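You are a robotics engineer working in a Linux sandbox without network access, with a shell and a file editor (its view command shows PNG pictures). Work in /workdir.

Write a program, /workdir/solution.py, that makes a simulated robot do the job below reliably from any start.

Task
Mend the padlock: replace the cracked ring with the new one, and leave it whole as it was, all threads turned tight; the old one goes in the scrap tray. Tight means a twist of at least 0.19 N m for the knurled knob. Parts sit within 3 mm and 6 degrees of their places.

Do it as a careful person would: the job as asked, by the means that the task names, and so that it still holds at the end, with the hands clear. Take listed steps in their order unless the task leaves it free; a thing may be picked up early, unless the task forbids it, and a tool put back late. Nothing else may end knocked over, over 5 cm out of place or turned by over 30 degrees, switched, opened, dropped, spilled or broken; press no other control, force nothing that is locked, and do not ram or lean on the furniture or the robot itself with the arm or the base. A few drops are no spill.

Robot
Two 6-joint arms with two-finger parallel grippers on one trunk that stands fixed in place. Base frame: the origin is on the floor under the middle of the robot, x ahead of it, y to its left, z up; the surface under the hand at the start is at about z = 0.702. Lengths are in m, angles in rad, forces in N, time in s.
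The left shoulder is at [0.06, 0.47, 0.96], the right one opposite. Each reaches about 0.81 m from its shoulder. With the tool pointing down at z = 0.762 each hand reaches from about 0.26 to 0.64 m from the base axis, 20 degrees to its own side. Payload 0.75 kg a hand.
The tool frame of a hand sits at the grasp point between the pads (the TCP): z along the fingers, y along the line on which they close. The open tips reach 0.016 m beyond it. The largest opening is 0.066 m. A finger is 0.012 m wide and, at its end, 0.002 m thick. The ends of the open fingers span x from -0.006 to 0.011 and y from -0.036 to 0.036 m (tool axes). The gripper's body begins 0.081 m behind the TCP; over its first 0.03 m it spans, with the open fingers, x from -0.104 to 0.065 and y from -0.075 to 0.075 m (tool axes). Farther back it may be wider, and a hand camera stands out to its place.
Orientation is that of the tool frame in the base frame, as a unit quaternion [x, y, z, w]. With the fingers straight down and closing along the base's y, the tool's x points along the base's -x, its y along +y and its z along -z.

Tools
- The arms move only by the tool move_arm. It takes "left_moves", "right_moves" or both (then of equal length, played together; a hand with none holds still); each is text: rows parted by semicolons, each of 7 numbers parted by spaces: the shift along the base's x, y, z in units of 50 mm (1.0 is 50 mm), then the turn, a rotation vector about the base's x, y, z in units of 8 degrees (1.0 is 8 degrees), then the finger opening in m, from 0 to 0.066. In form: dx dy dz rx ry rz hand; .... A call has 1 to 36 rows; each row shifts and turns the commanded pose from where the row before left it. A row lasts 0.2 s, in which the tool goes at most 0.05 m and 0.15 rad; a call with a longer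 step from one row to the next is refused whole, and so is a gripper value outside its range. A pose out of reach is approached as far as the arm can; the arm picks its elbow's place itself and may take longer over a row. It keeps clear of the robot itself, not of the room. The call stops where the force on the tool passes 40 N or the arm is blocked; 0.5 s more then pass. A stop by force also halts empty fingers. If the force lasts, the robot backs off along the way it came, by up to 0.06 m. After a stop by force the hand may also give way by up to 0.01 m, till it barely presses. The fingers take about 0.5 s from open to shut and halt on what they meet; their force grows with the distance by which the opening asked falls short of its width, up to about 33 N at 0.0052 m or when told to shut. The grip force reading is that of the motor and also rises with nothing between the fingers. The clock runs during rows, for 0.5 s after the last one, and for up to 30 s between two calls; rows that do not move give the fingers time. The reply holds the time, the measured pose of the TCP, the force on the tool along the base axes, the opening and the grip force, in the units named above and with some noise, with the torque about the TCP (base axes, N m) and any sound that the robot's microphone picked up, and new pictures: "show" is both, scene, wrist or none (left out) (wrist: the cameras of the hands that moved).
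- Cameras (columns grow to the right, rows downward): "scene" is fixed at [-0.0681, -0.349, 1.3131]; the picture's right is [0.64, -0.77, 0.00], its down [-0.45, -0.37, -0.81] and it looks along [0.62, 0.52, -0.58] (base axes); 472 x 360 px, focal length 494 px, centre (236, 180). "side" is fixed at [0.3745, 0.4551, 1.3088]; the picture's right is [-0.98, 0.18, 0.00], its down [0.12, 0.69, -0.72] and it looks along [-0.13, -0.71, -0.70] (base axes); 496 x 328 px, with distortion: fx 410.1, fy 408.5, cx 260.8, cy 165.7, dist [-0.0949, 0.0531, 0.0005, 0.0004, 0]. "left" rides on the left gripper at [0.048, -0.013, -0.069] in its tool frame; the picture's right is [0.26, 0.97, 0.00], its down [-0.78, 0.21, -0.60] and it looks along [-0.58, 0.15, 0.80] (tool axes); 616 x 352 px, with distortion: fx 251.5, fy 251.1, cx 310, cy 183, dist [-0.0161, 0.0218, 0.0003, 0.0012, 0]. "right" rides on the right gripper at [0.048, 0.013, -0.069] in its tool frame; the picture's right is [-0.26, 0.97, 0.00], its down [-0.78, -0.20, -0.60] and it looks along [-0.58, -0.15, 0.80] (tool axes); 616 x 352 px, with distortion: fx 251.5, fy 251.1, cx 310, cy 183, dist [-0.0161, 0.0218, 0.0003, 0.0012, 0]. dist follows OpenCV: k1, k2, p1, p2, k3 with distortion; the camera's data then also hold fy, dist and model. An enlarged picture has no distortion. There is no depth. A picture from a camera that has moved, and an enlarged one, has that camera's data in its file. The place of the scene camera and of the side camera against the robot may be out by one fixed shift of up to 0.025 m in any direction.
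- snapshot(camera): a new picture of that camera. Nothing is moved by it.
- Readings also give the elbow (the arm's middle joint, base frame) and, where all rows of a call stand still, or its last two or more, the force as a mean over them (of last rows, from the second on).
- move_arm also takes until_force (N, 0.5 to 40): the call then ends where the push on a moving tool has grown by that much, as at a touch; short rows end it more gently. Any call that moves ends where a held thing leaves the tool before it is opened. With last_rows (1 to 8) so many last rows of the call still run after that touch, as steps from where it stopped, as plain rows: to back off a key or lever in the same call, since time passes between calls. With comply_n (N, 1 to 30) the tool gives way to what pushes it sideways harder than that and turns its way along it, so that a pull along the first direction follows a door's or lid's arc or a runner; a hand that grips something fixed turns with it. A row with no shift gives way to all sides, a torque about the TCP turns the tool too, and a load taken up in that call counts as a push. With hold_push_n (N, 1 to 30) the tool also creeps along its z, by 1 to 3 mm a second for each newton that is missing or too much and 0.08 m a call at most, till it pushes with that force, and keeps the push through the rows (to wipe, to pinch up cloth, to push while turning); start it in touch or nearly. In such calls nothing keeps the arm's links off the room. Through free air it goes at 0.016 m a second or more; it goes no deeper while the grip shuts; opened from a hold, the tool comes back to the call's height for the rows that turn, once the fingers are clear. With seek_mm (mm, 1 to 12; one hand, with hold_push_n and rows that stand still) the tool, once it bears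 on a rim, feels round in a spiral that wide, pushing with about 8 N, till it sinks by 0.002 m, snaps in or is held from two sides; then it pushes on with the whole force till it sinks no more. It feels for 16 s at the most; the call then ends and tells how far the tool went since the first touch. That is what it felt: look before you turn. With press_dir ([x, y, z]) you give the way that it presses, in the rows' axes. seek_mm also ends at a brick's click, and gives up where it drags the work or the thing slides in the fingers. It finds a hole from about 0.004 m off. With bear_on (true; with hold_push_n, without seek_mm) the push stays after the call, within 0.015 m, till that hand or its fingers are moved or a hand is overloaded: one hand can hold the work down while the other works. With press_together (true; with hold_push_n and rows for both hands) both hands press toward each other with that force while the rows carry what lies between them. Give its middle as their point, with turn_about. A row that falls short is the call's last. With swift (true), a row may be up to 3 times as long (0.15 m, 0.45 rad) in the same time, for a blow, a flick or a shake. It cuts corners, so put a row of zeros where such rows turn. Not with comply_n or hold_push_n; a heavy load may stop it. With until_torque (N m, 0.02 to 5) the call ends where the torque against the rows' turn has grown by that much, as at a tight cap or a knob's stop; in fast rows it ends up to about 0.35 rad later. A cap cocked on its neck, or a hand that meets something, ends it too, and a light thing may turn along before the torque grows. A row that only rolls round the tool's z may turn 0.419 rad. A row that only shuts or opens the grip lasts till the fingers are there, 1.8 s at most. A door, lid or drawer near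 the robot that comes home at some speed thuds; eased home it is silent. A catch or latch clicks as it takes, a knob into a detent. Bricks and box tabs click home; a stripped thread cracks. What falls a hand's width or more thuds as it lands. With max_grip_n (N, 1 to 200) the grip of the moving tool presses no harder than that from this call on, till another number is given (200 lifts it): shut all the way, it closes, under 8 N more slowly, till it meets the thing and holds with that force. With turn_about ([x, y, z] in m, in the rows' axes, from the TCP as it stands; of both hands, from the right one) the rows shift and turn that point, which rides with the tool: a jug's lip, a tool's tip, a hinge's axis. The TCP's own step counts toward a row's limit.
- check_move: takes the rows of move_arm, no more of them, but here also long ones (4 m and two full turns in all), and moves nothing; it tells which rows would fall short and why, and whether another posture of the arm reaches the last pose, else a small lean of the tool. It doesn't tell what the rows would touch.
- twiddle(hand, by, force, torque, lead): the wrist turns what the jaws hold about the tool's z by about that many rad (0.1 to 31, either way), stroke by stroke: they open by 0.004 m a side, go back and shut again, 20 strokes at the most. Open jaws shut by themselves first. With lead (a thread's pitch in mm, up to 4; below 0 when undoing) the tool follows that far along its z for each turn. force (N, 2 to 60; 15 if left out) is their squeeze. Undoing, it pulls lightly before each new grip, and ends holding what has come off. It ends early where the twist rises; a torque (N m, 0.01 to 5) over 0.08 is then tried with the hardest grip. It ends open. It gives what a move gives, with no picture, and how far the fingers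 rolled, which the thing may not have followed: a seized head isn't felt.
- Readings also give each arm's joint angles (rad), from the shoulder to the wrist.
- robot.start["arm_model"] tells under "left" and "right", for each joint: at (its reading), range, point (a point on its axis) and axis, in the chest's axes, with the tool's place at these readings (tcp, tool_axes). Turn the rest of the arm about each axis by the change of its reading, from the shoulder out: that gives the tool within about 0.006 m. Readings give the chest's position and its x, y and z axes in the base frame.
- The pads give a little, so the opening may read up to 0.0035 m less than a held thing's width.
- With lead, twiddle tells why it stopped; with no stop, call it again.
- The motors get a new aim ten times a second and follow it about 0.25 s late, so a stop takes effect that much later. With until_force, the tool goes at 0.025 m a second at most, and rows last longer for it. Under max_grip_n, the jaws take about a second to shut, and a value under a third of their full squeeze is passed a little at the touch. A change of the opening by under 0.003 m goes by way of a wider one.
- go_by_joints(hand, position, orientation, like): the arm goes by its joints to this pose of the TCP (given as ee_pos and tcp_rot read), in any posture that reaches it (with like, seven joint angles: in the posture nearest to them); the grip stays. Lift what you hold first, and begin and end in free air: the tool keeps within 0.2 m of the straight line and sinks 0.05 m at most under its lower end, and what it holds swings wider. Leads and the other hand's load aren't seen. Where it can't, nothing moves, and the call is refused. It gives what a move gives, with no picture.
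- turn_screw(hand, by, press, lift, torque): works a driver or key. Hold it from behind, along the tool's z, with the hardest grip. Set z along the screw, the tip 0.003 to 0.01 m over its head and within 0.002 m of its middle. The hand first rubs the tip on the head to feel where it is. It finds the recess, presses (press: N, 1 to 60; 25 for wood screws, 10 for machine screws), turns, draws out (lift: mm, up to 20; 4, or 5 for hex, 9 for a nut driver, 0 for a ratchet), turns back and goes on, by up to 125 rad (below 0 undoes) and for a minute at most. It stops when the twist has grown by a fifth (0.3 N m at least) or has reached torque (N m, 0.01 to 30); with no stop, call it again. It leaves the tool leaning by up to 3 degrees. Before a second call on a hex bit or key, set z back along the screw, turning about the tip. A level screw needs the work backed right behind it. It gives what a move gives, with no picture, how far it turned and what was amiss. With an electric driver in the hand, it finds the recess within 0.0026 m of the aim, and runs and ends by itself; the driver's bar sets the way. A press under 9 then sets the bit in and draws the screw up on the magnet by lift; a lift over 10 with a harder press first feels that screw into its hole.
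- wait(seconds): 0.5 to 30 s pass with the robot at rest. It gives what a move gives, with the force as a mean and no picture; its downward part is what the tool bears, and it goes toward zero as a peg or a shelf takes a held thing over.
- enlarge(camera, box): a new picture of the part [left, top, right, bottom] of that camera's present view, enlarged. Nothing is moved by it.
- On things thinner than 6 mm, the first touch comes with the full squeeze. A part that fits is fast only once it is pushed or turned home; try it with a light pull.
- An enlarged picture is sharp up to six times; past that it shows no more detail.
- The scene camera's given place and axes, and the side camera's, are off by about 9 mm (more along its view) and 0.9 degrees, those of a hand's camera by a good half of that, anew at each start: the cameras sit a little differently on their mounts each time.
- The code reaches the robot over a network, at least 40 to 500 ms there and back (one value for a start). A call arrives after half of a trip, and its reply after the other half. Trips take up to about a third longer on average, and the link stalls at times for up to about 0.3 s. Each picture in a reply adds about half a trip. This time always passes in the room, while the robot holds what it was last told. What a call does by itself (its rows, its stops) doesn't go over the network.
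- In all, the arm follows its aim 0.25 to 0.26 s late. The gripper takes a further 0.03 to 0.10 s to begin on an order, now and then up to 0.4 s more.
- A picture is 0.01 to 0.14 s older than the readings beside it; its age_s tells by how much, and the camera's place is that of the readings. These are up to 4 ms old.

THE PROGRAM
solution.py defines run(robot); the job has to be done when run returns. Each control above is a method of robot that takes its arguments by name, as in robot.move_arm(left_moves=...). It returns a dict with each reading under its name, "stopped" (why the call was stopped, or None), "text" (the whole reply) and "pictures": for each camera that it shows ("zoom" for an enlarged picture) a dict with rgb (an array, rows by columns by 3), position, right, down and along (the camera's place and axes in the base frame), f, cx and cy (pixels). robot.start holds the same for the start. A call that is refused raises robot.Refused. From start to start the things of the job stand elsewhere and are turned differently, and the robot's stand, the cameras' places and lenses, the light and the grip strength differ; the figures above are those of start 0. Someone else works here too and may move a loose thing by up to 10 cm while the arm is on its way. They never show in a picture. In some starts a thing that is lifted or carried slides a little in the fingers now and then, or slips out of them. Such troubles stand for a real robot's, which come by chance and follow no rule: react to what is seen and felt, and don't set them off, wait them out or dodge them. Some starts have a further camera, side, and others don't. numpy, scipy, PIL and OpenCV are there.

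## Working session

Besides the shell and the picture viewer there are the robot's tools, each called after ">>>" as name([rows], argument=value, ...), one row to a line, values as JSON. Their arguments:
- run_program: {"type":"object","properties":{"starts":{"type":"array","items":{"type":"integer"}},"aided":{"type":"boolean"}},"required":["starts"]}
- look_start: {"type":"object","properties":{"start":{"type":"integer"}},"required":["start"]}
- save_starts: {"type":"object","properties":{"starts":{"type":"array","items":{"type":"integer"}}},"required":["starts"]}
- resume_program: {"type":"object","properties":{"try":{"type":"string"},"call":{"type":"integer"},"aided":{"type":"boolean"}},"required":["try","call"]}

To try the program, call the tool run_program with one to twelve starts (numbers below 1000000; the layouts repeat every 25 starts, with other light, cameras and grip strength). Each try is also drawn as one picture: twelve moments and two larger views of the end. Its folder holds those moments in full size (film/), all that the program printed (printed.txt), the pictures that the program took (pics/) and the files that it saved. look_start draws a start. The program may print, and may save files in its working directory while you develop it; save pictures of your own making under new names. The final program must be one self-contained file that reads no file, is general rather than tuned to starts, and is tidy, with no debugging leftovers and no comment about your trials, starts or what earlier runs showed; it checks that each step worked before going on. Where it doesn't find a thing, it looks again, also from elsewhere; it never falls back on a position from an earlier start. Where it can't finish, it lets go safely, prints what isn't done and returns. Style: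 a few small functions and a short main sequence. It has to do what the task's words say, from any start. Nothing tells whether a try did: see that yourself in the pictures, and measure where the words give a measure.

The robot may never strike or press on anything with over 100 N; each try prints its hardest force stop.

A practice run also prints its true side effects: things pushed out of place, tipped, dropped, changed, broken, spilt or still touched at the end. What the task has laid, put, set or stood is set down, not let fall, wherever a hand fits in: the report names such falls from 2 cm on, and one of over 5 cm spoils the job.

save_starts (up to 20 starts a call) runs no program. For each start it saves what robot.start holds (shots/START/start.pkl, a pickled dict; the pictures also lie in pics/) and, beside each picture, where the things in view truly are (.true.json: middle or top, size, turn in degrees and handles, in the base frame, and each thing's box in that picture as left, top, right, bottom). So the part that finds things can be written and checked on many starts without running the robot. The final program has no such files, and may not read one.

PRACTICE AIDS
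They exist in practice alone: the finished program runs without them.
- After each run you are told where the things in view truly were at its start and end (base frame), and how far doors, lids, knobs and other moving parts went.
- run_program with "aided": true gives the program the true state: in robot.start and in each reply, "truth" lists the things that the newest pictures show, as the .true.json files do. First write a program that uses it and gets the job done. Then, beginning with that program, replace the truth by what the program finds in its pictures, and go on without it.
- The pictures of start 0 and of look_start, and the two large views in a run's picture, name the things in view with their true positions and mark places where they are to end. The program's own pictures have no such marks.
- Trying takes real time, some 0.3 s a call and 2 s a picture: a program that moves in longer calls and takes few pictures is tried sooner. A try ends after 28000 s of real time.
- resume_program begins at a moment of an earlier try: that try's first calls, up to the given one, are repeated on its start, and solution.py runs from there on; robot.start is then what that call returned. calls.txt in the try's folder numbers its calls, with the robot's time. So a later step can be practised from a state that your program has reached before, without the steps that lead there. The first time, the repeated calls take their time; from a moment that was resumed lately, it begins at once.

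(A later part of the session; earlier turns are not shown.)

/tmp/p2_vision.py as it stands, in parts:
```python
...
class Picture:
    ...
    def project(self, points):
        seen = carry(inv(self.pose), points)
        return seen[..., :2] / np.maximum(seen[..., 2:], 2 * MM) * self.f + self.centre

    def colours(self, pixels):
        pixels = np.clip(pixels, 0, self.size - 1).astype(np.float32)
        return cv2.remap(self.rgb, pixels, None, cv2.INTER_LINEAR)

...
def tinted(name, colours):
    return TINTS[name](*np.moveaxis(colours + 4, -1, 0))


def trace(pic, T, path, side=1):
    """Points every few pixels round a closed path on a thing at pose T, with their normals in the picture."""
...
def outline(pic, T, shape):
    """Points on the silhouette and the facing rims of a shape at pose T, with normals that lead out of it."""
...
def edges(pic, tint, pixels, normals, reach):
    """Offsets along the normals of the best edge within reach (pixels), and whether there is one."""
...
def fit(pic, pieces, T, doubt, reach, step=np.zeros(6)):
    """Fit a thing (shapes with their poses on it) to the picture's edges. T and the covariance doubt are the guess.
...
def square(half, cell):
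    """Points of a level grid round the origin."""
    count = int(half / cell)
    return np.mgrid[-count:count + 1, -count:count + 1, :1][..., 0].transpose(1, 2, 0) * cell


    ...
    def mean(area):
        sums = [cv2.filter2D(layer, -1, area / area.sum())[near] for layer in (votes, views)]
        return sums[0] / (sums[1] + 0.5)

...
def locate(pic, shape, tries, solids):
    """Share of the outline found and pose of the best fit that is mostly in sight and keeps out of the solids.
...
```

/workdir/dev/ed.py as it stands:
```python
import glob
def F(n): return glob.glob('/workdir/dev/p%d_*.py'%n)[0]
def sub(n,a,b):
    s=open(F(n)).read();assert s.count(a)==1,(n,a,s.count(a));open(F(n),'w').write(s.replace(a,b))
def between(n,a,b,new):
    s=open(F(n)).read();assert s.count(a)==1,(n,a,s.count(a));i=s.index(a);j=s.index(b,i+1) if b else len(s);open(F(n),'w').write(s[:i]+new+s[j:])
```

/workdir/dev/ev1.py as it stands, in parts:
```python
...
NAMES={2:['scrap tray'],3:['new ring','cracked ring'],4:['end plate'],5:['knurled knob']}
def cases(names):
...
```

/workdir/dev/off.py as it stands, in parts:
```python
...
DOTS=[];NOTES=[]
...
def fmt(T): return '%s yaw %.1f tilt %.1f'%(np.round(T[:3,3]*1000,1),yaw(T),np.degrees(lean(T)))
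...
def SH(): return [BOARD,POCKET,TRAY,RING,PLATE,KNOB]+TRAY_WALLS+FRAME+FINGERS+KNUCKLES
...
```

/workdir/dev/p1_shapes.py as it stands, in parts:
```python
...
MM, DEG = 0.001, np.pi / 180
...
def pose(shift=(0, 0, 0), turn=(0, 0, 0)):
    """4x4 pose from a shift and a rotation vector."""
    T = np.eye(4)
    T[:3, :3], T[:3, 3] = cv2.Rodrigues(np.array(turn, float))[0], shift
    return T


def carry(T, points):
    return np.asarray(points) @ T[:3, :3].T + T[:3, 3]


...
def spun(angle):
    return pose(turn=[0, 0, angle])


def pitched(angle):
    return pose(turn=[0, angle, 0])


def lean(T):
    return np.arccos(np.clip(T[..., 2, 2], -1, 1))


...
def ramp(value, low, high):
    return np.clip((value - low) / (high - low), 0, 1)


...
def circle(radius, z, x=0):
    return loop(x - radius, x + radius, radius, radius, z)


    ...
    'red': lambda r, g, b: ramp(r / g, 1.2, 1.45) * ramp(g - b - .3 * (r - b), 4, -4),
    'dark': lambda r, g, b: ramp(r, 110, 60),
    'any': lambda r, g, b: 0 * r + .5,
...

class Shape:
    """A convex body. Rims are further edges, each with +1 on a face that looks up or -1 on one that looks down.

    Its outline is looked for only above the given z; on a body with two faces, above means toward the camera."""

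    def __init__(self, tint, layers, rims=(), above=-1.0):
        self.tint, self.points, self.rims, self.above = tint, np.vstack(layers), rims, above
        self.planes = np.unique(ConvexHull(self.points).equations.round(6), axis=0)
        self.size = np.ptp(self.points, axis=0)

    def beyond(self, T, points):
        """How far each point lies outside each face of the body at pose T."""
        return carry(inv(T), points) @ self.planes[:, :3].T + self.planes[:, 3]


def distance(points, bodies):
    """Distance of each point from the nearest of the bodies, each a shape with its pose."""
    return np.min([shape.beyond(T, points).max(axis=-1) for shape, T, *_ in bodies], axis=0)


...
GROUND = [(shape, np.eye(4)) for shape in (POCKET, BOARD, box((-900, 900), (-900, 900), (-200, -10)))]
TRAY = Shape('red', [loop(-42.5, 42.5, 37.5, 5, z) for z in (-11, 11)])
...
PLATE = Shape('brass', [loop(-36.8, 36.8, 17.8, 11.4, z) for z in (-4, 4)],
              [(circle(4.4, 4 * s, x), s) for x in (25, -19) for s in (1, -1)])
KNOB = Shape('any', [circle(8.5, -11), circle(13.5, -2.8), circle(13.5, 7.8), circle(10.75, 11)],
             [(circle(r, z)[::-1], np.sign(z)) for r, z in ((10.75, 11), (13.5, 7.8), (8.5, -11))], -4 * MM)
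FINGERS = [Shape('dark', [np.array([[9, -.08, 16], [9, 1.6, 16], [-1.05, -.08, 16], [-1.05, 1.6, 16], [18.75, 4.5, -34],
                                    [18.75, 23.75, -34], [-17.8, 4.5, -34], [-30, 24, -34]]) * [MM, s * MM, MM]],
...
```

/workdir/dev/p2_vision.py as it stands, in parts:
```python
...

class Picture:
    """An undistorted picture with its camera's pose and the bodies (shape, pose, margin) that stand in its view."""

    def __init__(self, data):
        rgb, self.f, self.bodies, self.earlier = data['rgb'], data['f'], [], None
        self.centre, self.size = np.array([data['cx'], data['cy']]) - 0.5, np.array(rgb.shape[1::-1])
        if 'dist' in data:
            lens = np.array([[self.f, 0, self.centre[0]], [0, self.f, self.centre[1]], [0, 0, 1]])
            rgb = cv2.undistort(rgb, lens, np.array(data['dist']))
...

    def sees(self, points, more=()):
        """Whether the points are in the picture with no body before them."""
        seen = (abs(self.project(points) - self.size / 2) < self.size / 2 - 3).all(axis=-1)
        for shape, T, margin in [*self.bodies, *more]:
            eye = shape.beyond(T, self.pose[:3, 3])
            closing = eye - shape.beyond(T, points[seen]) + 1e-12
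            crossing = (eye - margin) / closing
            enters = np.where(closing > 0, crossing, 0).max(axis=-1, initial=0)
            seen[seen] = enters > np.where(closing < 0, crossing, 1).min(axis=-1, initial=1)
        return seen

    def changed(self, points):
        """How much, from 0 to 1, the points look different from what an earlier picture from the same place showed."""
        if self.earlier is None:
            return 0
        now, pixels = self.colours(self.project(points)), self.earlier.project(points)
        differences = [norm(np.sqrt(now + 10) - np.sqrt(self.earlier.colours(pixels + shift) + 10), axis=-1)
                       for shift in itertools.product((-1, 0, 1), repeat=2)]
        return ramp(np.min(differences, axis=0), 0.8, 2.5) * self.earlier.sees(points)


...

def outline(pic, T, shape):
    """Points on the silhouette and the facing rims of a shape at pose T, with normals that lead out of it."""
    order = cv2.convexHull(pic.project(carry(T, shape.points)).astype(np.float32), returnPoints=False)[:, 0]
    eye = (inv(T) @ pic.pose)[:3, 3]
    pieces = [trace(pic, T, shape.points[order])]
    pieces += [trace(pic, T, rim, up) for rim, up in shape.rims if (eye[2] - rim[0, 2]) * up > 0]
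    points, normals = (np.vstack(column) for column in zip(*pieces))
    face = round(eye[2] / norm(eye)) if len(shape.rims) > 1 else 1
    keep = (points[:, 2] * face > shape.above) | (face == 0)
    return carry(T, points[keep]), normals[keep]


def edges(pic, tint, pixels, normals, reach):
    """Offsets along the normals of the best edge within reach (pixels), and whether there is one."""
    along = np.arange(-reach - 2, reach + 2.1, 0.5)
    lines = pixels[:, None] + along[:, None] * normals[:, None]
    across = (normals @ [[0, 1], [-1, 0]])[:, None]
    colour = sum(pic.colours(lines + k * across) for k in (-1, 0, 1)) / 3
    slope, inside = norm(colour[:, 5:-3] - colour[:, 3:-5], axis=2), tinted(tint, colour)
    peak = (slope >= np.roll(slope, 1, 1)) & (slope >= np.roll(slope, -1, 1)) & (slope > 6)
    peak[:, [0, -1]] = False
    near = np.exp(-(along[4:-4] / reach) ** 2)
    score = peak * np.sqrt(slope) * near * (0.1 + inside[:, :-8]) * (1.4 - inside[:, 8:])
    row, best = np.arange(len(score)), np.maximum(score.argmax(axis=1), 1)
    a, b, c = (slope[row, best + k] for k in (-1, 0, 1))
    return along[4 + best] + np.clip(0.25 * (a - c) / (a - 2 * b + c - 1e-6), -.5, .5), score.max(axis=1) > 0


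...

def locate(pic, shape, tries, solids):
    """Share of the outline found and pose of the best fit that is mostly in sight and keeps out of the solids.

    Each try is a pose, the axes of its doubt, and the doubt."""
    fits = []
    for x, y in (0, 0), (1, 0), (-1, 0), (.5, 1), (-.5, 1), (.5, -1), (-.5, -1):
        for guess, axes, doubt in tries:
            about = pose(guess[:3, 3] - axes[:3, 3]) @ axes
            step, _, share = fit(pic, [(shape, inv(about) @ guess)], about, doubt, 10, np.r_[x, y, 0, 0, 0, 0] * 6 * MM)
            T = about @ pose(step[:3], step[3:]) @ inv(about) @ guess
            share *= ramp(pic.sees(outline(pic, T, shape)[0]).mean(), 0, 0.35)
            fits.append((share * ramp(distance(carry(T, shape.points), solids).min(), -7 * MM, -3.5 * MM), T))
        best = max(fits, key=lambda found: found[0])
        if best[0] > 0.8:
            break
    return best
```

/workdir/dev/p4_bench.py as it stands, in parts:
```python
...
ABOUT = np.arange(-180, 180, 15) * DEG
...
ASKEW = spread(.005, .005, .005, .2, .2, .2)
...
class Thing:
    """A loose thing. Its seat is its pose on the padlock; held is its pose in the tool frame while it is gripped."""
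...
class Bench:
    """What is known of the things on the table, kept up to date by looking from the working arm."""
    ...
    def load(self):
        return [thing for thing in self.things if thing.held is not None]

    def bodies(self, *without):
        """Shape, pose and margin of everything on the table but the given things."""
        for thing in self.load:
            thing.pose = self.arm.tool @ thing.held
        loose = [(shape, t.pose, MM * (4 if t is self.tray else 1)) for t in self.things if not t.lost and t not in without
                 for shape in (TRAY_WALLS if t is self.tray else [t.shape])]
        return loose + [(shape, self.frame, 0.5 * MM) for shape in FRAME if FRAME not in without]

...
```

View /workdir/v/a.png

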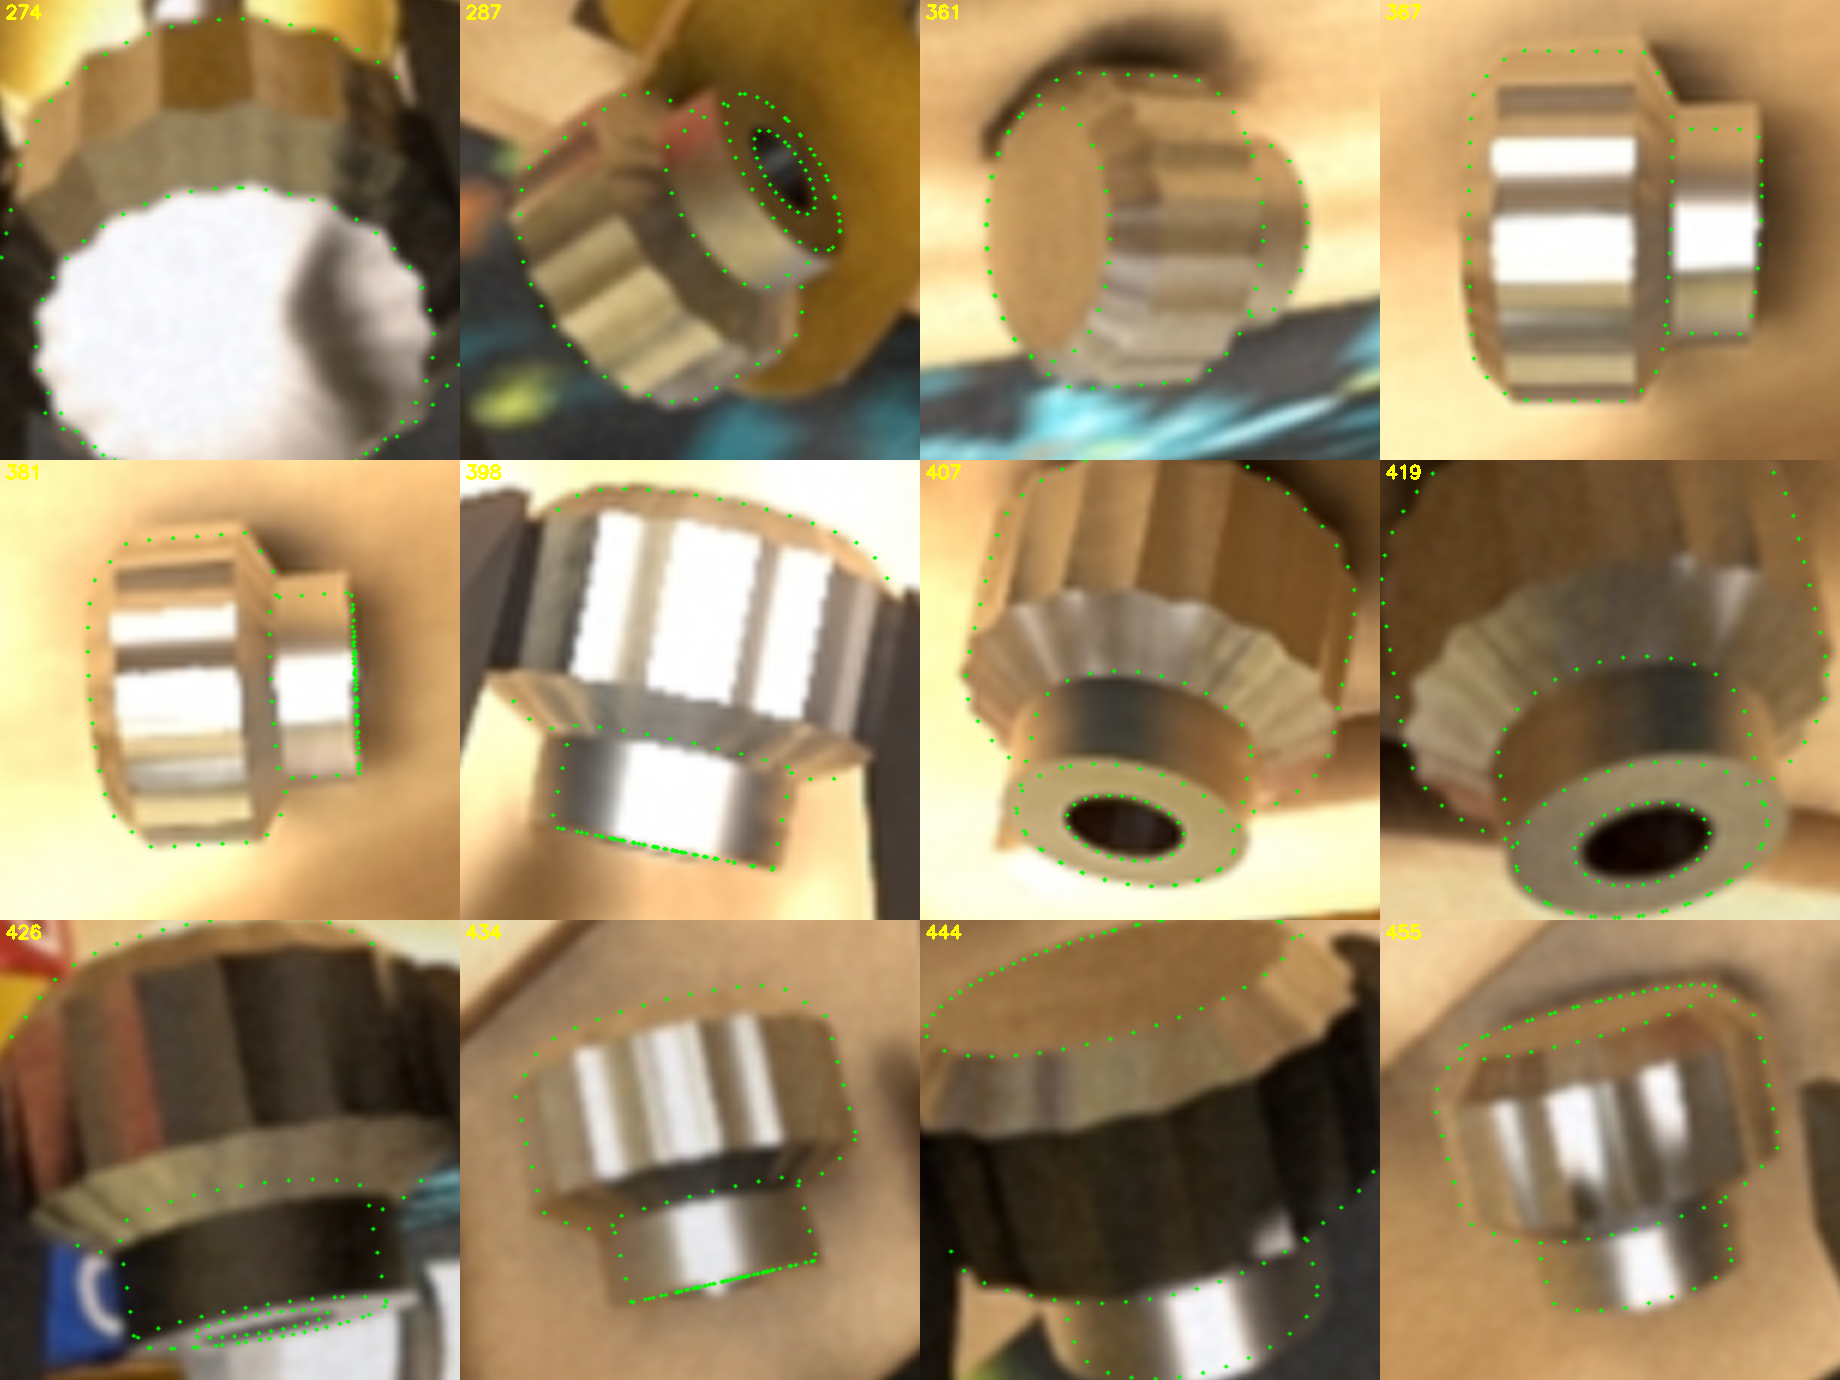

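```bash
cd /workdir && export OMP_NUM_THREADS=1 OPENBLAS_NUM_THREADS=1 && mkdir -p dev/v22 && cp dev/p*_*.py dev/devhead.py dev/v22/ && cat > /tmp/e.py <<'E'
exec(open('dev/ed.py').read())
between(1,"class Shape:","    def beyond(",'''class Shape:
    """A convex body, which in pictures may consist of several convex parts.

    Rims are further edges, each with +1 if it shows whole from above, -1 if from below, else 0. Edges are looked for
    only above the given z; on a body with two faces, above means toward the camera."""

    def __init__(self, tint, layers, rims=(), above=-1.0, parts=()):
        self.tint, self.points, self.rims, self.above, self.parts = tint, np.vstack(layers), rims, above, parts or [self]
        self.planes = np.unique(ConvexHull(self.points).equations.round(6), axis=0)
        self.size, self.core = np.ptp(self.points, axis=0), self.points * [0.62, 0.62, 0]

''')
between(1,"KNOB = Shape(","FINGERS = ",'''HEAD = Shape('any', [circle(r, z) for r, z in ((9.4, -4.6), (13.5, -2.6), (13.5, 7.8), (10.75, 11))],
             [(circle(r, z), up) for r, z, up in ((9.4, -4.6, 0), (13.5, -2.6, 0), (13.5, 7.8, 0), (10.75, 11, 1))])
NECK = Shape('any', [circle(9, -11), circle(9, -4.6)], [(circle(r, -11), -1) for r in (9, 4.2)])
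KNOB = Shape('steel', [HEAD.points[44:], circle(9, -11)], parts=[HEAD, NECK])
''')
sub(1,"""    'dark': lambda""","""    'steel': lambda r, g, b: ramp(g / r, .5, .62) * ramp(g / r, 1.3, 1.1) * ramp(b / r, .2, .35) * ramp(b / r, 1.4, 1.15),
    'dark': lambda""")
sub(2,'''    def changed(self, points):''','''    @functools.cached_property
    def streaks(self):
        """At each pixel a complex number: twice the angle of the edge there, and how clear it is, up to 1."""
        smooth = cv2.GaussianBlur(np.sqrt(self.rgb + 10), (0, 0), PAR[0])
        slope = cv2.Sobel(smooth, -1, 1, 0) + 1j * cv2.Sobel(smooth, -1, 0, 1)
        return (slope ** 2).sum(axis=2) / ((abs(slope) ** 2).sum(axis=2) + PAR[1])

    def agreement(self, pixels, normals):
        """How clearly, from -1 to 1, edges run through the pixels across the normals."""
        column, row = np.moveaxis(np.clip(np.rint(pixels), 0, self.size - 1).astype(int), -1, 0)
        return (self.streaks[row, column] @ (normals @ [1, -1j]) ** 2).real / (len(normals) + 5)

    def changed(self, points):''')
sub(2,"class Picture:","PAR = [0.7, 4]\nclass Picture:")
between(2,"def outline(","def edges(",'''def outline(pic, T, shape):
    """Points on the silhouette and the facing rims of a shape at pose T, with normals that lead out of it."""
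    eye, rows = (inv(T) @ pic.pose)[:3, 3], []
    for part in shape.parts:
        order = cv2.convexHull(pic.project(carry(T, part.points)).astype(np.float32), returnPoints=False)[:, 0]
        face = round(eye[2] / norm(eye)) if len(part.rims) > 1 else 1
        for path, up in (part.points[order], None), *part.rims:
            points, normals = trace(pic, T, path, up or 1)
            screens = [(other, T, 0.3 * MM) for other in shape.parts if other is not part]
            screens += [] if up is None or (eye[2] - path[0, 2]) * up > 0 else [(part, T, -0.05 * MM)]
            keep = ((points[:, 2] * face > part.above) | (face == 0)) & pic.clear(carry(T, points), screens)
            rows.append(np.hstack([carry(T, points), normals])[keep])
    return np.hsplit(np.vstack(rows), [3])


''')
between(2,"    def sees(","    @functools.cached",'''    def clear(self, points, bodies):
        """Whether none of the bodies stands between the camera and each of the points."""
        clear = np.ones(points.shape[:-1], bool)
        for shape, T, margin in bodies:
            eye = shape.beyond(T, self.pose[:3, 3])
            closing = eye - shape.beyond(T, points[clear]) + 1e-12
            crossing = (eye - margin) / closing
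            enters = np.where(closing > 0, crossing, 0).max(axis=-1, initial=0)
            clear[clear] = enters > np.where(closing < 0, crossing, 1).min(axis=-1, initial=1)
        return clear

    def sees(self, points, more=()):
        """Whether the points are in the picture with no body before them."""
        seen = (abs(self.project(points) - self.size / 2) < self.size / 2 - 3).all(axis=-1)
        seen[seen] = self.clear(points[seen], [*self.bodies, *more])
        return seen

''')
between(2,"def locate(",None,'''def credit(pic, shape, T):
    """How well, up to 1, the picture shows the edges and the tint of a shape at pose T."""
    points, normals = outline(pic, T, shape)
    seen, core = pic.sees(points), carry(T, shape.core)
    tint = tinted(shape.tint, pic.colours(pic.project(core[None]))[0]) @ pic.sees(core) / (pic.sees(core).sum() + 1)
    edge = pic.agreement(pic.project(points[seen]), normals[seen])
    pic.last = edge, seen.mean(), tint  #dev
    return edge * ramp(seen.mean(), 0, 0.35) * ramp(tint, 0, 0.4)


def slide(pic, shape, T, slack):
    """The best agreement of a shape's edges within slack of pose T, at the same height, and the shift that leads there."""
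    points, normals = outline(pic, T, shape)
    shifts, some = square(slack, shape.size[1] / 30).reshape(-1, 3), slice(None, None, len(points) // 80 + 1)
    offsets = pic.project(T[:3, 3] + shifts) - pic.project(T[:3, 3])
    scores = pic.agreement(pic.project(points[some]) + offsets[:, None], normals[some])
    return scores.max(), shifts[scores.argmax()]


def refine(pic, shape, T, axes, doubt, reach):
    """Pose of a shape fitted from the guess T, whose doubt is given along the axes of another pose."""
    about = pose(T[:3, 3] - axes[:3, 3]) @ axes
    step = fit(pic, [(shape, inv(about) @ T)], about, doubt, reach)[0]
    return about @ pose(step[:3], step[3:]) @ inv(about) @ T


''')
E
python3 /tmp/e.py; cat > dev/ev2.py <<'E'
__name__='x'
exec(open('/workdir/dev/ev1.py').read())
import time
rng=np.random.default_rng(0)
def rest(shape,T,bodies):
    b=Bench.__new__(Bench);b.bodies=lambda t:bodies;t=Thing.__new__(Thing);t.shape=shape;return b.rest(t,T)
def attitudes(shape):
    if shape in(PLATE,TRAY): return [spun(y) for y in ABOUT/2]
    return [spun(y)@pitched(t*DEG) for t,st in((0,24),(25,4),(90,1),(180,24)) for y in ABOUT[::st]]
def search(pic,shape,at,solids,N=5):
    base={}
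    G=[]
    for A in attitudes(shape):
        k=round(lean(A)/1.57)
        if k not in base: base[k]=rest(shape,pose(at)@A,solids)[:3,3]
        G.append(pose(base[k])@A)
    S=sorted([slide(pic,shape,T,.02)+(T,) for T in G],key=lambda s:-s[0]);F=[]
    for s,sh,T in S[:N]:
        T=refine(pic,shape,pose(sh)@T,np.eye(4),ASKEW,6)
        d=distance(carry(T,np.vstack([shape.points,shape.core])),solids+GROUND).min()
        F.append((credit(pic,shape,T)*ramp(abs(d),7*MM,3.5*MM),T,pic.last,d,s))
    return F
R=[]
for p in cases(sys.argv[2:]):
    if p['held']: continue
    shape=SH()[p['shape']];pic=p['pic'];solids=pic.bodies[4:]
    if shape is KNOB and p['miss']<.003 and p['res'][1][2,3]>.07 and rng.random()<.85: continue
    tr=[(norm(p['truth'][m]['centre']-p['B']-p['tries'][0][0][:3,3]),m) for m in NAMES[p['shape']] if m in p['truth']]
    jobs=[]
    if tr and min(tr)[0]<.035:
        t=p['truth'][min(tr)[1]];c=t['centre']-p['B'];jobs.append((shape,c+np.r_[rng.uniform(-.01,.01,2),0],c,t))
    else: jobs.append((shape,p['tries'][0][0][:3,3],None,None))
    u=rng.uniform([100,60],[500,200]);ray=pic.pose[:3,:3]@np.r_[(u-pic.centre)/pic.f,1];g=pic.pose[:3,3]-ray*pic.pose[2,3]/ray[2]
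    if norm(g-pic.pose[:3,3])<.2 and all(norm(pic.project(p['truth'][m]['centre']-p['B'])-u)>130 for _,m in tr): jobs.append((shape,g,None,None))
    for shape,at,c,t in jobs:
        t0=time.time();F=search(pic,shape,at,solids);DOTS.clear()
        R.append(dict(name=p['name'],call=p['c'],shape=p['shape'],F=F,c=c,t=t,time=time.time()-t0))
pickle.dump(R,open('/tmp/ev2_%s.pkl'%sys.argv[1],'wb'))
E
cat > dev/ev3.py <<'E'
__name__='x'
exec(open('/workdir/dev/ev1.py').read())
R=sum([pickle.load(open(f,'rb')) for f in glob.glob('/tmp/ev2_*.pkl')],[])
def ok(r,T):
    if r['c'] is None: return False
    tl=lean(T)/DEG;tl=min(tl,180-tl) if r['shape']!=5 else tl
    return norm(T[:3,3]-r['c'])<.006 and abs(tl-r['t']['tilt'])<12
for s in (2,3,4,5):
    Q=[(r,max(r['F'],key=lambda f:f[0])) for r in R if r['shape']==s]
    P=[f for r,f in Q if ok(r,f[1])];N=[f for r,f in Q if r['c'] is None]
    print(NAMES[s][0],'pos',len(P),np.percentile([f[0] for f in P],[0,3,10,50]).round(2),'tint',np.percentile([f[2][2] for f in P],[0,3,10,50]).round(2),'neg',len(N),np.percentile([f[0] for f in N] or [0],[50,75,90,97,100]).round(2),'time %.1f'%np.mean([r['time'] for r,f in Q]))
    for r,f in Q:
        if r['c'] is not None and (not ok(r,f[1]) or f[0]<.5) or r['c'] is None and f[0]>.45: print('   ',r['name'],r['call'],'%.2f'%f[0],np.round(f[2],2),'d%.0f'%(f[3]*1000),fmt(f[1]),'|',r['c'] is not None and ((r['c']*1000).round(),r['t']['tilt']))
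E
(python3 dev/ev2.py a 22.18 22.22 22.3 19.7 19.0 & python3 dev/ev2.py b 22.19 22.11 19.4 19.19 19.6 19.11; wait); python3 dev/ev3.py
```

```text
scrap tray pos 6 [0.6  0.61 0.63 0.77] tint [0.99 0.99 0.99 0.99] neg 0 [0. 0. 0. 0. 0.] time 0.2
new ring pos 48 [0.   0.39 0.61 0.9 ] tint [0.   0.19 0.42 0.9 ] neg 84 [0.   0.   0.08 0.31 0.9 ] time 0.4
    22.19 137 0.70 [0.7  0.93 0.62] d-2 [-1.6  0.9 54.5] yaw 179.2 tilt 13.7 | (array([-1.,  1., 54.]), 0)
    22.19 205 0.41 [0.41 0.97 0.99] d0 [-5.7  0.4 61.5] yaw -178.4 tilt 27.1 | (array([ 0.,  1., 54.]), 0)
    22.11 29 0.37 [0.37 1.   0.95] d1 [104.6 -35.    2.9] yaw 68.1 tilt 24.0 | (array([ 99., -41.,   1.]), 20)
    22.11 46 0.35 [0.35 1.   0.96] d-2 [ 96.1 -45.4   6.7] yaw 80.5 tilt 82.3 | (array([ 99., -41.,   1.]), 20)
    22.11 49 -0.00 [-0.06  0.01  0.  ] d-4 [-9.   5.6 81.2] yaw 25.4 tilt 83.1 | (array([ 0.,  0., 54.]), 0)
    22.11 67 0.00 [0.01 0.01 0.  ] d-4 [23.5 -8.3 74. ] yaw -60.0 tilt 90.0 | (array([ 0.,  0., 54.]), 0)
    22.11 133 0.00 [0.12 0.13 0.  ] d-5 [  3.9 -16.7  73.5] yaw -52.8 tilt 81.9 | (array([ 0.,  0., 54.]), 0)
    22.11 262 0.06 [0.43 0.96 0.05] d0 [ 5.6 -1.  68.4] yaw -119.6 tilt 18.0 | (array([ 0.,  0., 54.]), 0)
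    22.11 282 0.00 [0.83 1.   0.  ] d-2 [ -9.5 133.2   6.9] yaw -180.0 tilt 4.9 | (array([ -9., 135.,  10.]), 0)
    22.11 305 0.38 [0.38 1.   0.63] d-3 [103.5 -41.4   4.2] yaw -70.4 tilt 90.6 | (array([101., -42.,   1.]), 19)
    22.11 338 0.38 [0.38 1.   0.59] d-2 [101.5 -42.3   5.8] yaw 127.6 tilt 90.6 | (array([101., -42.,   1.]), 19)
    22.11 420 0.42 [0.42 1.   0.9 ] d-3 [105.8 -38.4  -1.6] yaw 8.5 tilt 21.1 | (array([101., -42.,   1.]), 19)
    22.11 476 0.39 [0.39 1.   0.63] d-3 [103.5 -40.8   4.3] yaw 117.7 tilt 90.7 | (array([101., -42.,   1.]), 19)
    22.11 486 0.56 [0.67 0.96 0.42] d-4 [-10.9 136.5  16.9] yaw -59.3 tilt 15.1 | (array([ -9., 135.,  10.]), 0)
    22.11 489 0.32 [0.53 1.   0.51] d-5 [-12.4 132.   17.4] yaw 0.7 tilt 168.4 | (array([ -9., 135.,  10.]), 0)
    19.4 78 0.56 [0.56 0.96 0.53] d1 [-5.2 -1.  62.4] yaw -121.6 tilt 26.0 | (array([-1.,  0., 54.]), 0)
    19.6 87 0.48 [0.48 0.95 0.76] d1 [-2.6  2.2 62. ] yaw -118.4 tilt 25.4 | (array([ 0.,  0., 54.]), 0)
    19.11 85 0.47 [0.47 0.96 0.51] d1 [-5.1  0.9 64.7] yaw 59.9 tilt 19.1 | (array([-1.,  0., 54.]), 0)
    19.11 118 0.36 [0.36 1.   0.83] d-3 [ 98.4 -45.5   4.8] yaw 32.1 tilt 94.1 | (array([ 99., -42.,   1.]), 20)
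    19.11 206 0.31 [0.31 1.   0.49] d-2 [ 4.4  7.5 73.2] yaw -3.8 tilt 86.6 | (array([-1.,  0., 54.]), 0)
    22.18 149 0.21 [0.44 0.97 0.19] d-1 [ 8.2 -1.5 74.9] yaw -117.0 tilt 20.0 | (array([-1.,  0., 54.]), 0)
    22.18 214 0.30 [0.93 1.   0.13] d1 [-0.2  0.1 55.3] yaw 178.4 tilt 2.2 | (array([ 0.,  1., 54.]), 0)
    22.22 163 0.15 [0.38 0.96 0.15] d1 [-2.8 -4.6 65.6] yaw 179.0 tilt 32.6 | (array([-1., -1., 54.]), 0)
    22.22 278 0.52 [0.52 0.96 0.97] d-0 [-4.4  4.1 62.9] yaw -2.1 tilt 169.9 | (array([ 0.,  0., 54.]), 0)
    22.3 179 0.50 [0.79 0.76 0.25] d-4 [  -2.9 -111.3    6.4] yaw -1.4 tilt 14.4 | (array([  -1., -112.,   10.]), 0)
    19.7 98 0.90 [0.9  1.   0.93] d-1 [  -0.  -115.1    9.4] yaw -61.6 tilt 1.9 | False
    19.0 136 0.78 [0.78 0.95 0.94] d-1 [ 0.3 -0.9 56.1] yaw 0.3 tilt 168.0 | (array([ 0.,  0., 54.]), 0)
end plate pos 37 [0.32 0.47 0.62 0.86] tint [0.24 0.31 0.46 0.64] neg 13 [0.   0.02 0.04 0.06 0.07] time 0.3
    19.11 82 0.32 [0.39 0.93 0.92] d-4 [-50.9 -79.3   2.9] yaw -60.0 tilt 9.1 | (array([-49., -83.,   4.]), 0)
    22.18 221 0.44 [0.44 0.83 0.91] d-1 [-56.   66.2   5.4] yaw 30.1 tilt 5.3 | (array([-49.,  70.,   4.]), 0)
    22.18 262 0.00 [0.39 0.53 0.94] d-10 [43.9 -8.8 33.6] yaw -1.7 tilt 2.0 | (array([19.,  1., 65.]), 0)
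    22.22 308 0.20 [0.2  0.97 0.48] d-1 [37.6 14.7 14.6] yaw -83.1 tilt 0.7 | (array([20.,  0., 65.]), 0)
    22.3 134 0.30 [0.31 0.34 0.97] d-3 [18.1  0.8 15. ] yaw 3.2 tilt 3.0 | (array([20.,  0., 65.]), 0)
    22.3 153 0.47 [0.47 1.   0.62] d-1 [-19.8 129.4   4.6] yaw 17.9 tilt 2.1 | (array([-19., 130.,   4.]), 0)
    22.3 328 0.33 [0.4  0.51 0.59] d-4 [ 41.2 -10.4  18.1] yaw 11.0 tilt 13.5 | (array([19., -1., 65.]), 0)
    19.7 130 0.43 [0.43 1.   0.53] d-2 [ 34.4 128.6   6.6] yaw -15.4 tilt 15.5 | (array([ 31., 129.,   4.]), 0)
    19.0 58 0.12 [0.49 0.5  0.76] d-6 [ 21.6 -14.1  13.4] yaw -1.0 tilt 1.3 | (array([18.,  0., 65.]), 0)
knurled knob pos 42 [0.43 0.46 0.49 0.62] tint [0.97 0.99 0.99 0.99] neg 85 [0.32 0.41 0.46 0.6  0.7 ] time 0.5
    22.19 57 0.73 [0.73 1.   0.99] d1 [ 0.3 -0.1 87.8] yaw -5.0 tilt 18.2 | (array([ 0.,  0., 84.]), 0)
    22.19 111 0.58 [0.58 1.   0.99] d-1 [ 2.8 82.  12.8] yaw -121.2 tilt 19.4 | (array([ 0., 80., 11.]), 0)
    22.19 233 0.58 [0.6  1.   0.99] d-4 [ 4.5 80.7  9.6] yaw 174.8 tilt 18.2 | (array([ 0., 80., 11.]), 0)
    22.19 286 0.59 [0.59 1.   0.99] d3 [-0.3 -0.3 87.1] yaw -67.6 tilt 17.5 | (array([-1.,  0., 83.]), 0)
    22.19 306 0.61 [0.61 1.   0.99] d3 [ 0.9 -0.6 85.5] yaw -120.1 tilt 20.0 | (array([ 0., -1., 82.]), 0)
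    22.11 205 0.69 [0.69 1.   0.99] d-1 [-4.1 -1.5 81.6] yaw 57.7 tilt 9.9 | (array([ 0.,  1., 86.]), 0)
    19.4 14 0.38 [0.38 1.   0.92] d-2 [ 4.6 -1.8 86.7] yaw 49.8 tilt 26.9 | (array([ 0.,  0., 81.]), 0)
    19.4 53 0.56 [0.56 1.   0.99] d-3 [-5.3 79.1  9.8] yaw 179.0 tilt 12.4 | (array([-8., 78., 11.]), 0)
    19.19 37 0.57 [0.57 1.   0.99] d-1 [-2.4 -0.1 85.7] yaw -57.0 tilt 22.2 | (array([ 0.,  0., 87.]), 0)
    19.6 194 0.27 [0.27 1.   0.99] d1 [-4.6  2.4 93.1] yaw -113.7 tilt 23.5 | (array([ 0.,  0., 86.]), 0)
    19.6 332 0.45 [0.45 1.   0.99] d0 [-17.1  11.   83.2] yaw -88.7 tilt 86.6 | False
    19.11 261 0.50 [0.5  1.   0.99] d-2 [-0.6  0.3 86.2] yaw -66.5 tilt 27.2 | (array([-1.,  0., 86.]), 0)
    19.11 292 0.52 [0.52 1.   0.99] d-2 [-5.5 -3.8 85.9] yaw -179.9 tilt 2.6 | (array([ 0.,  0., 81.]), 0)
    19.11 296 0.49 [0.49 1.   0.99] d1 [-6.1 -1.3 83.3] yaw -177.5 tilt 21.2 | (array([ 0.,  0., 81.]), 0)
    19.11 335 0.57 [0.57 1.   0.99] d-1 [-6.3 -1.7 81.9] yaw 174.4 tilt 0.8 | (array([ 0.,  0., 80.]), 0)
    19.11 337 0.69 [0.69 1.   0.99] d-1 [-6.2 -2.5 82.3] yaw 176.3 tilt 1.6 | (array([ 0.,  0., 80.]), 0)
    22.18 125 0.53 [0.53 1.   0.99] d-2 [-54.6 -19.1  11.5] yaw 176.1 tilt 19.3 | (array([-57., -20.,  11.]), 0)
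    22.18 125 0.64 [0.64 0.47 0.96] d-3 [-75.8  94.1  10.3] yaw 7.6 tilt 81.4 | False
    22.18 323 0.57 [0.57 0.71 0.99] d2 [-203.  -224.     6.1] yaw -9.9 tilt 83.4 | False
    22.18 339 0.46 [0.68 1.   0.27] d3 [  -7.7 -117.8   33.3] yaw -60.4 tilt 27.7 | False
    22.18 359 0.38 [0.38 0.98 0.99] d0 [29.3 97.1 13.8] yaw 0.6 tilt 24.7 | (array([ 8., 94., 14.]), 90)
    22.18 359 0.70 [0.7  0.57 0.97] d-2 [ 16.1 231.    1.5] yaw 60.0 tilt 26.8 | False
    22.18 361 0.51 [0.51 1.   0.99] d-0 [ 6.1 92.6 13.8] yaw -178.4 tilt 30.8 | (array([ 8., 94., 14.]), 90)
    22.18 361 0.50 [0.52 0.92 0.85] d-4 [ 28.3 191.1   0.4] yaw 59.8 tilt 30.4 | False
    22.18 383 0.44 [0.44 1.   0.96] d3 [ 9.1 97.3 16.2] yaw 61.8 tilt 20.0 | (array([ 8., 94., 14.]), 90)
    22.18 389 0.59 [0.59 0.56 0.97] d-3 [-27.4  32.7  19.9] yaw 1.9 tilt 79.2 | False
    22.18 434 0.45 [0.45 1.   0.99] d1 [-60.5  -9.4  14.4] yaw -8.8 tilt 86.0 | (array([-61.,  -9.,  14.]), 90)
    22.18 436 0.49 [0.49 1.   0.99] d1 [-61.   -9.4  14.2] yaw -132.8 tilt 90.5 | (array([-61.,  -9.,  14.]), 90)
    22.18 453 0.46 [0.46 1.   0.99] d0 [-53.8 -18.2  14. ] yaw -112.2 tilt 89.9 | (array([-54., -18.,  13.]), 90)
    22.18 455 0.43 [0.43 1.   0.99] d-1 [-53.3 -17.9  12.3] yaw -76.8 tilt 89.4 | (array([-54., -18.,  13.]), 90)
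    22.18 470 0.42 [0.42 1.   0.99] d-1 [-59.8  -9.9  10.9] yaw 173.4 tilt 3.7 | (array([-59., -10.,  13.]), 57)
    22.18 470 0.51 [0.51 0.63 0.99] d0 [-95.9 -80.8   4.1] yaw 173.3 tilt 87.8 | False
    22.22 45 0.51 [0.51 1.   0.99] d1 [-0.1  0.2 83.3] yaw -118.4 tilt 17.8 | (array([-1., -1., 81.]), 0)
    22.22 103 0.55 [0.55 1.   0.99] d-1 [-1.1 -1.3 87.9] yaw 54.5 tilt 21.8 | (array([ 0., -1., 86.]), 0)
    22.22 386 0.61 [0.63 1.   0.86] d4 [-103.3   23.5   28.8] yaw -58.9 tilt 34.1 | False
    22.22 388 0.45 [0.45 1.   0.82] d1 [-86.1   4.1  27.3] yaw -51.9 tilt 95.2 | False
    22.22 398 0.47 [0.47 1.   0.99] d2 [-118.9   44.9   26.7] yaw 112.5 tilt 96.3 | False
    22.22 407 0.45 [0.45 1.   0.99] d3 [-123.7   42.2   27. ] yaw 146.3 tilt 93.3 | False
    22.22 416 0.46 [0.46 0.95 0.99] d1 [-115.    36.6   23.2] yaw 142.1 tilt 81.9 | False
    22.22 416 0.45 [0.45 0.82 0.99] d1 [-119.3   32.6   22.5] yaw 133.8 tilt 82.4 | False
    22.3 21 0.67 [0.67 1.   0.99] d2 [ 0.8 -0.3 83.7] yaw -4.9 tilt 17.1 | (array([ 0.,  0., 80.]), 0)
    22.3 51 0.63 [0.63 1.   0.99] d1 [-0.7 -1.1 82.9] yaw 1.1 tilt 17.4 | (array([ 0., -1., 83.]), 0)
    22.3 69 0.67 [0.67 1.   0.99] d2 [ 0.3 -0.6 88.4] yaw -0.1 tilt 16.7 | (array([ 0., -1., 85.]), 0)
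    22.3 111 0.60 [0.6  1.   0.99] d-3 [ 2.5 81.5  9.8] yaw 178.6 tilt 17.6 | (array([ 0., 79., 11.]), 0)
    22.3 433 0.58 [0.58 1.   0.99] d0 [ 0.4  1.1 83.2] yaw -175.7 tilt 15.9 | (array([ 0.,  0., 80.]), 0)
    19.7 52 0.59 [0.59 1.   0.99] d-2 [ 2.5 82.2 11.1] yaw -121.2 tilt 15.8 | (array([ 1., 80., 11.]), 0)
    19.7 157 0.49 [0.49 1.   0.99] d-2 [ 4.  80.5 10.3] yaw 179.5 tilt 6.2 | (array([ 1., 80., 11.]), 0)
    19.0 175 0.62 [0.62 1.   0.99] d-3 [  5.  -80.5   9.9] yaw -176.2 tilt 17.5 | (array([  2., -80.,  11.]), 0)
```

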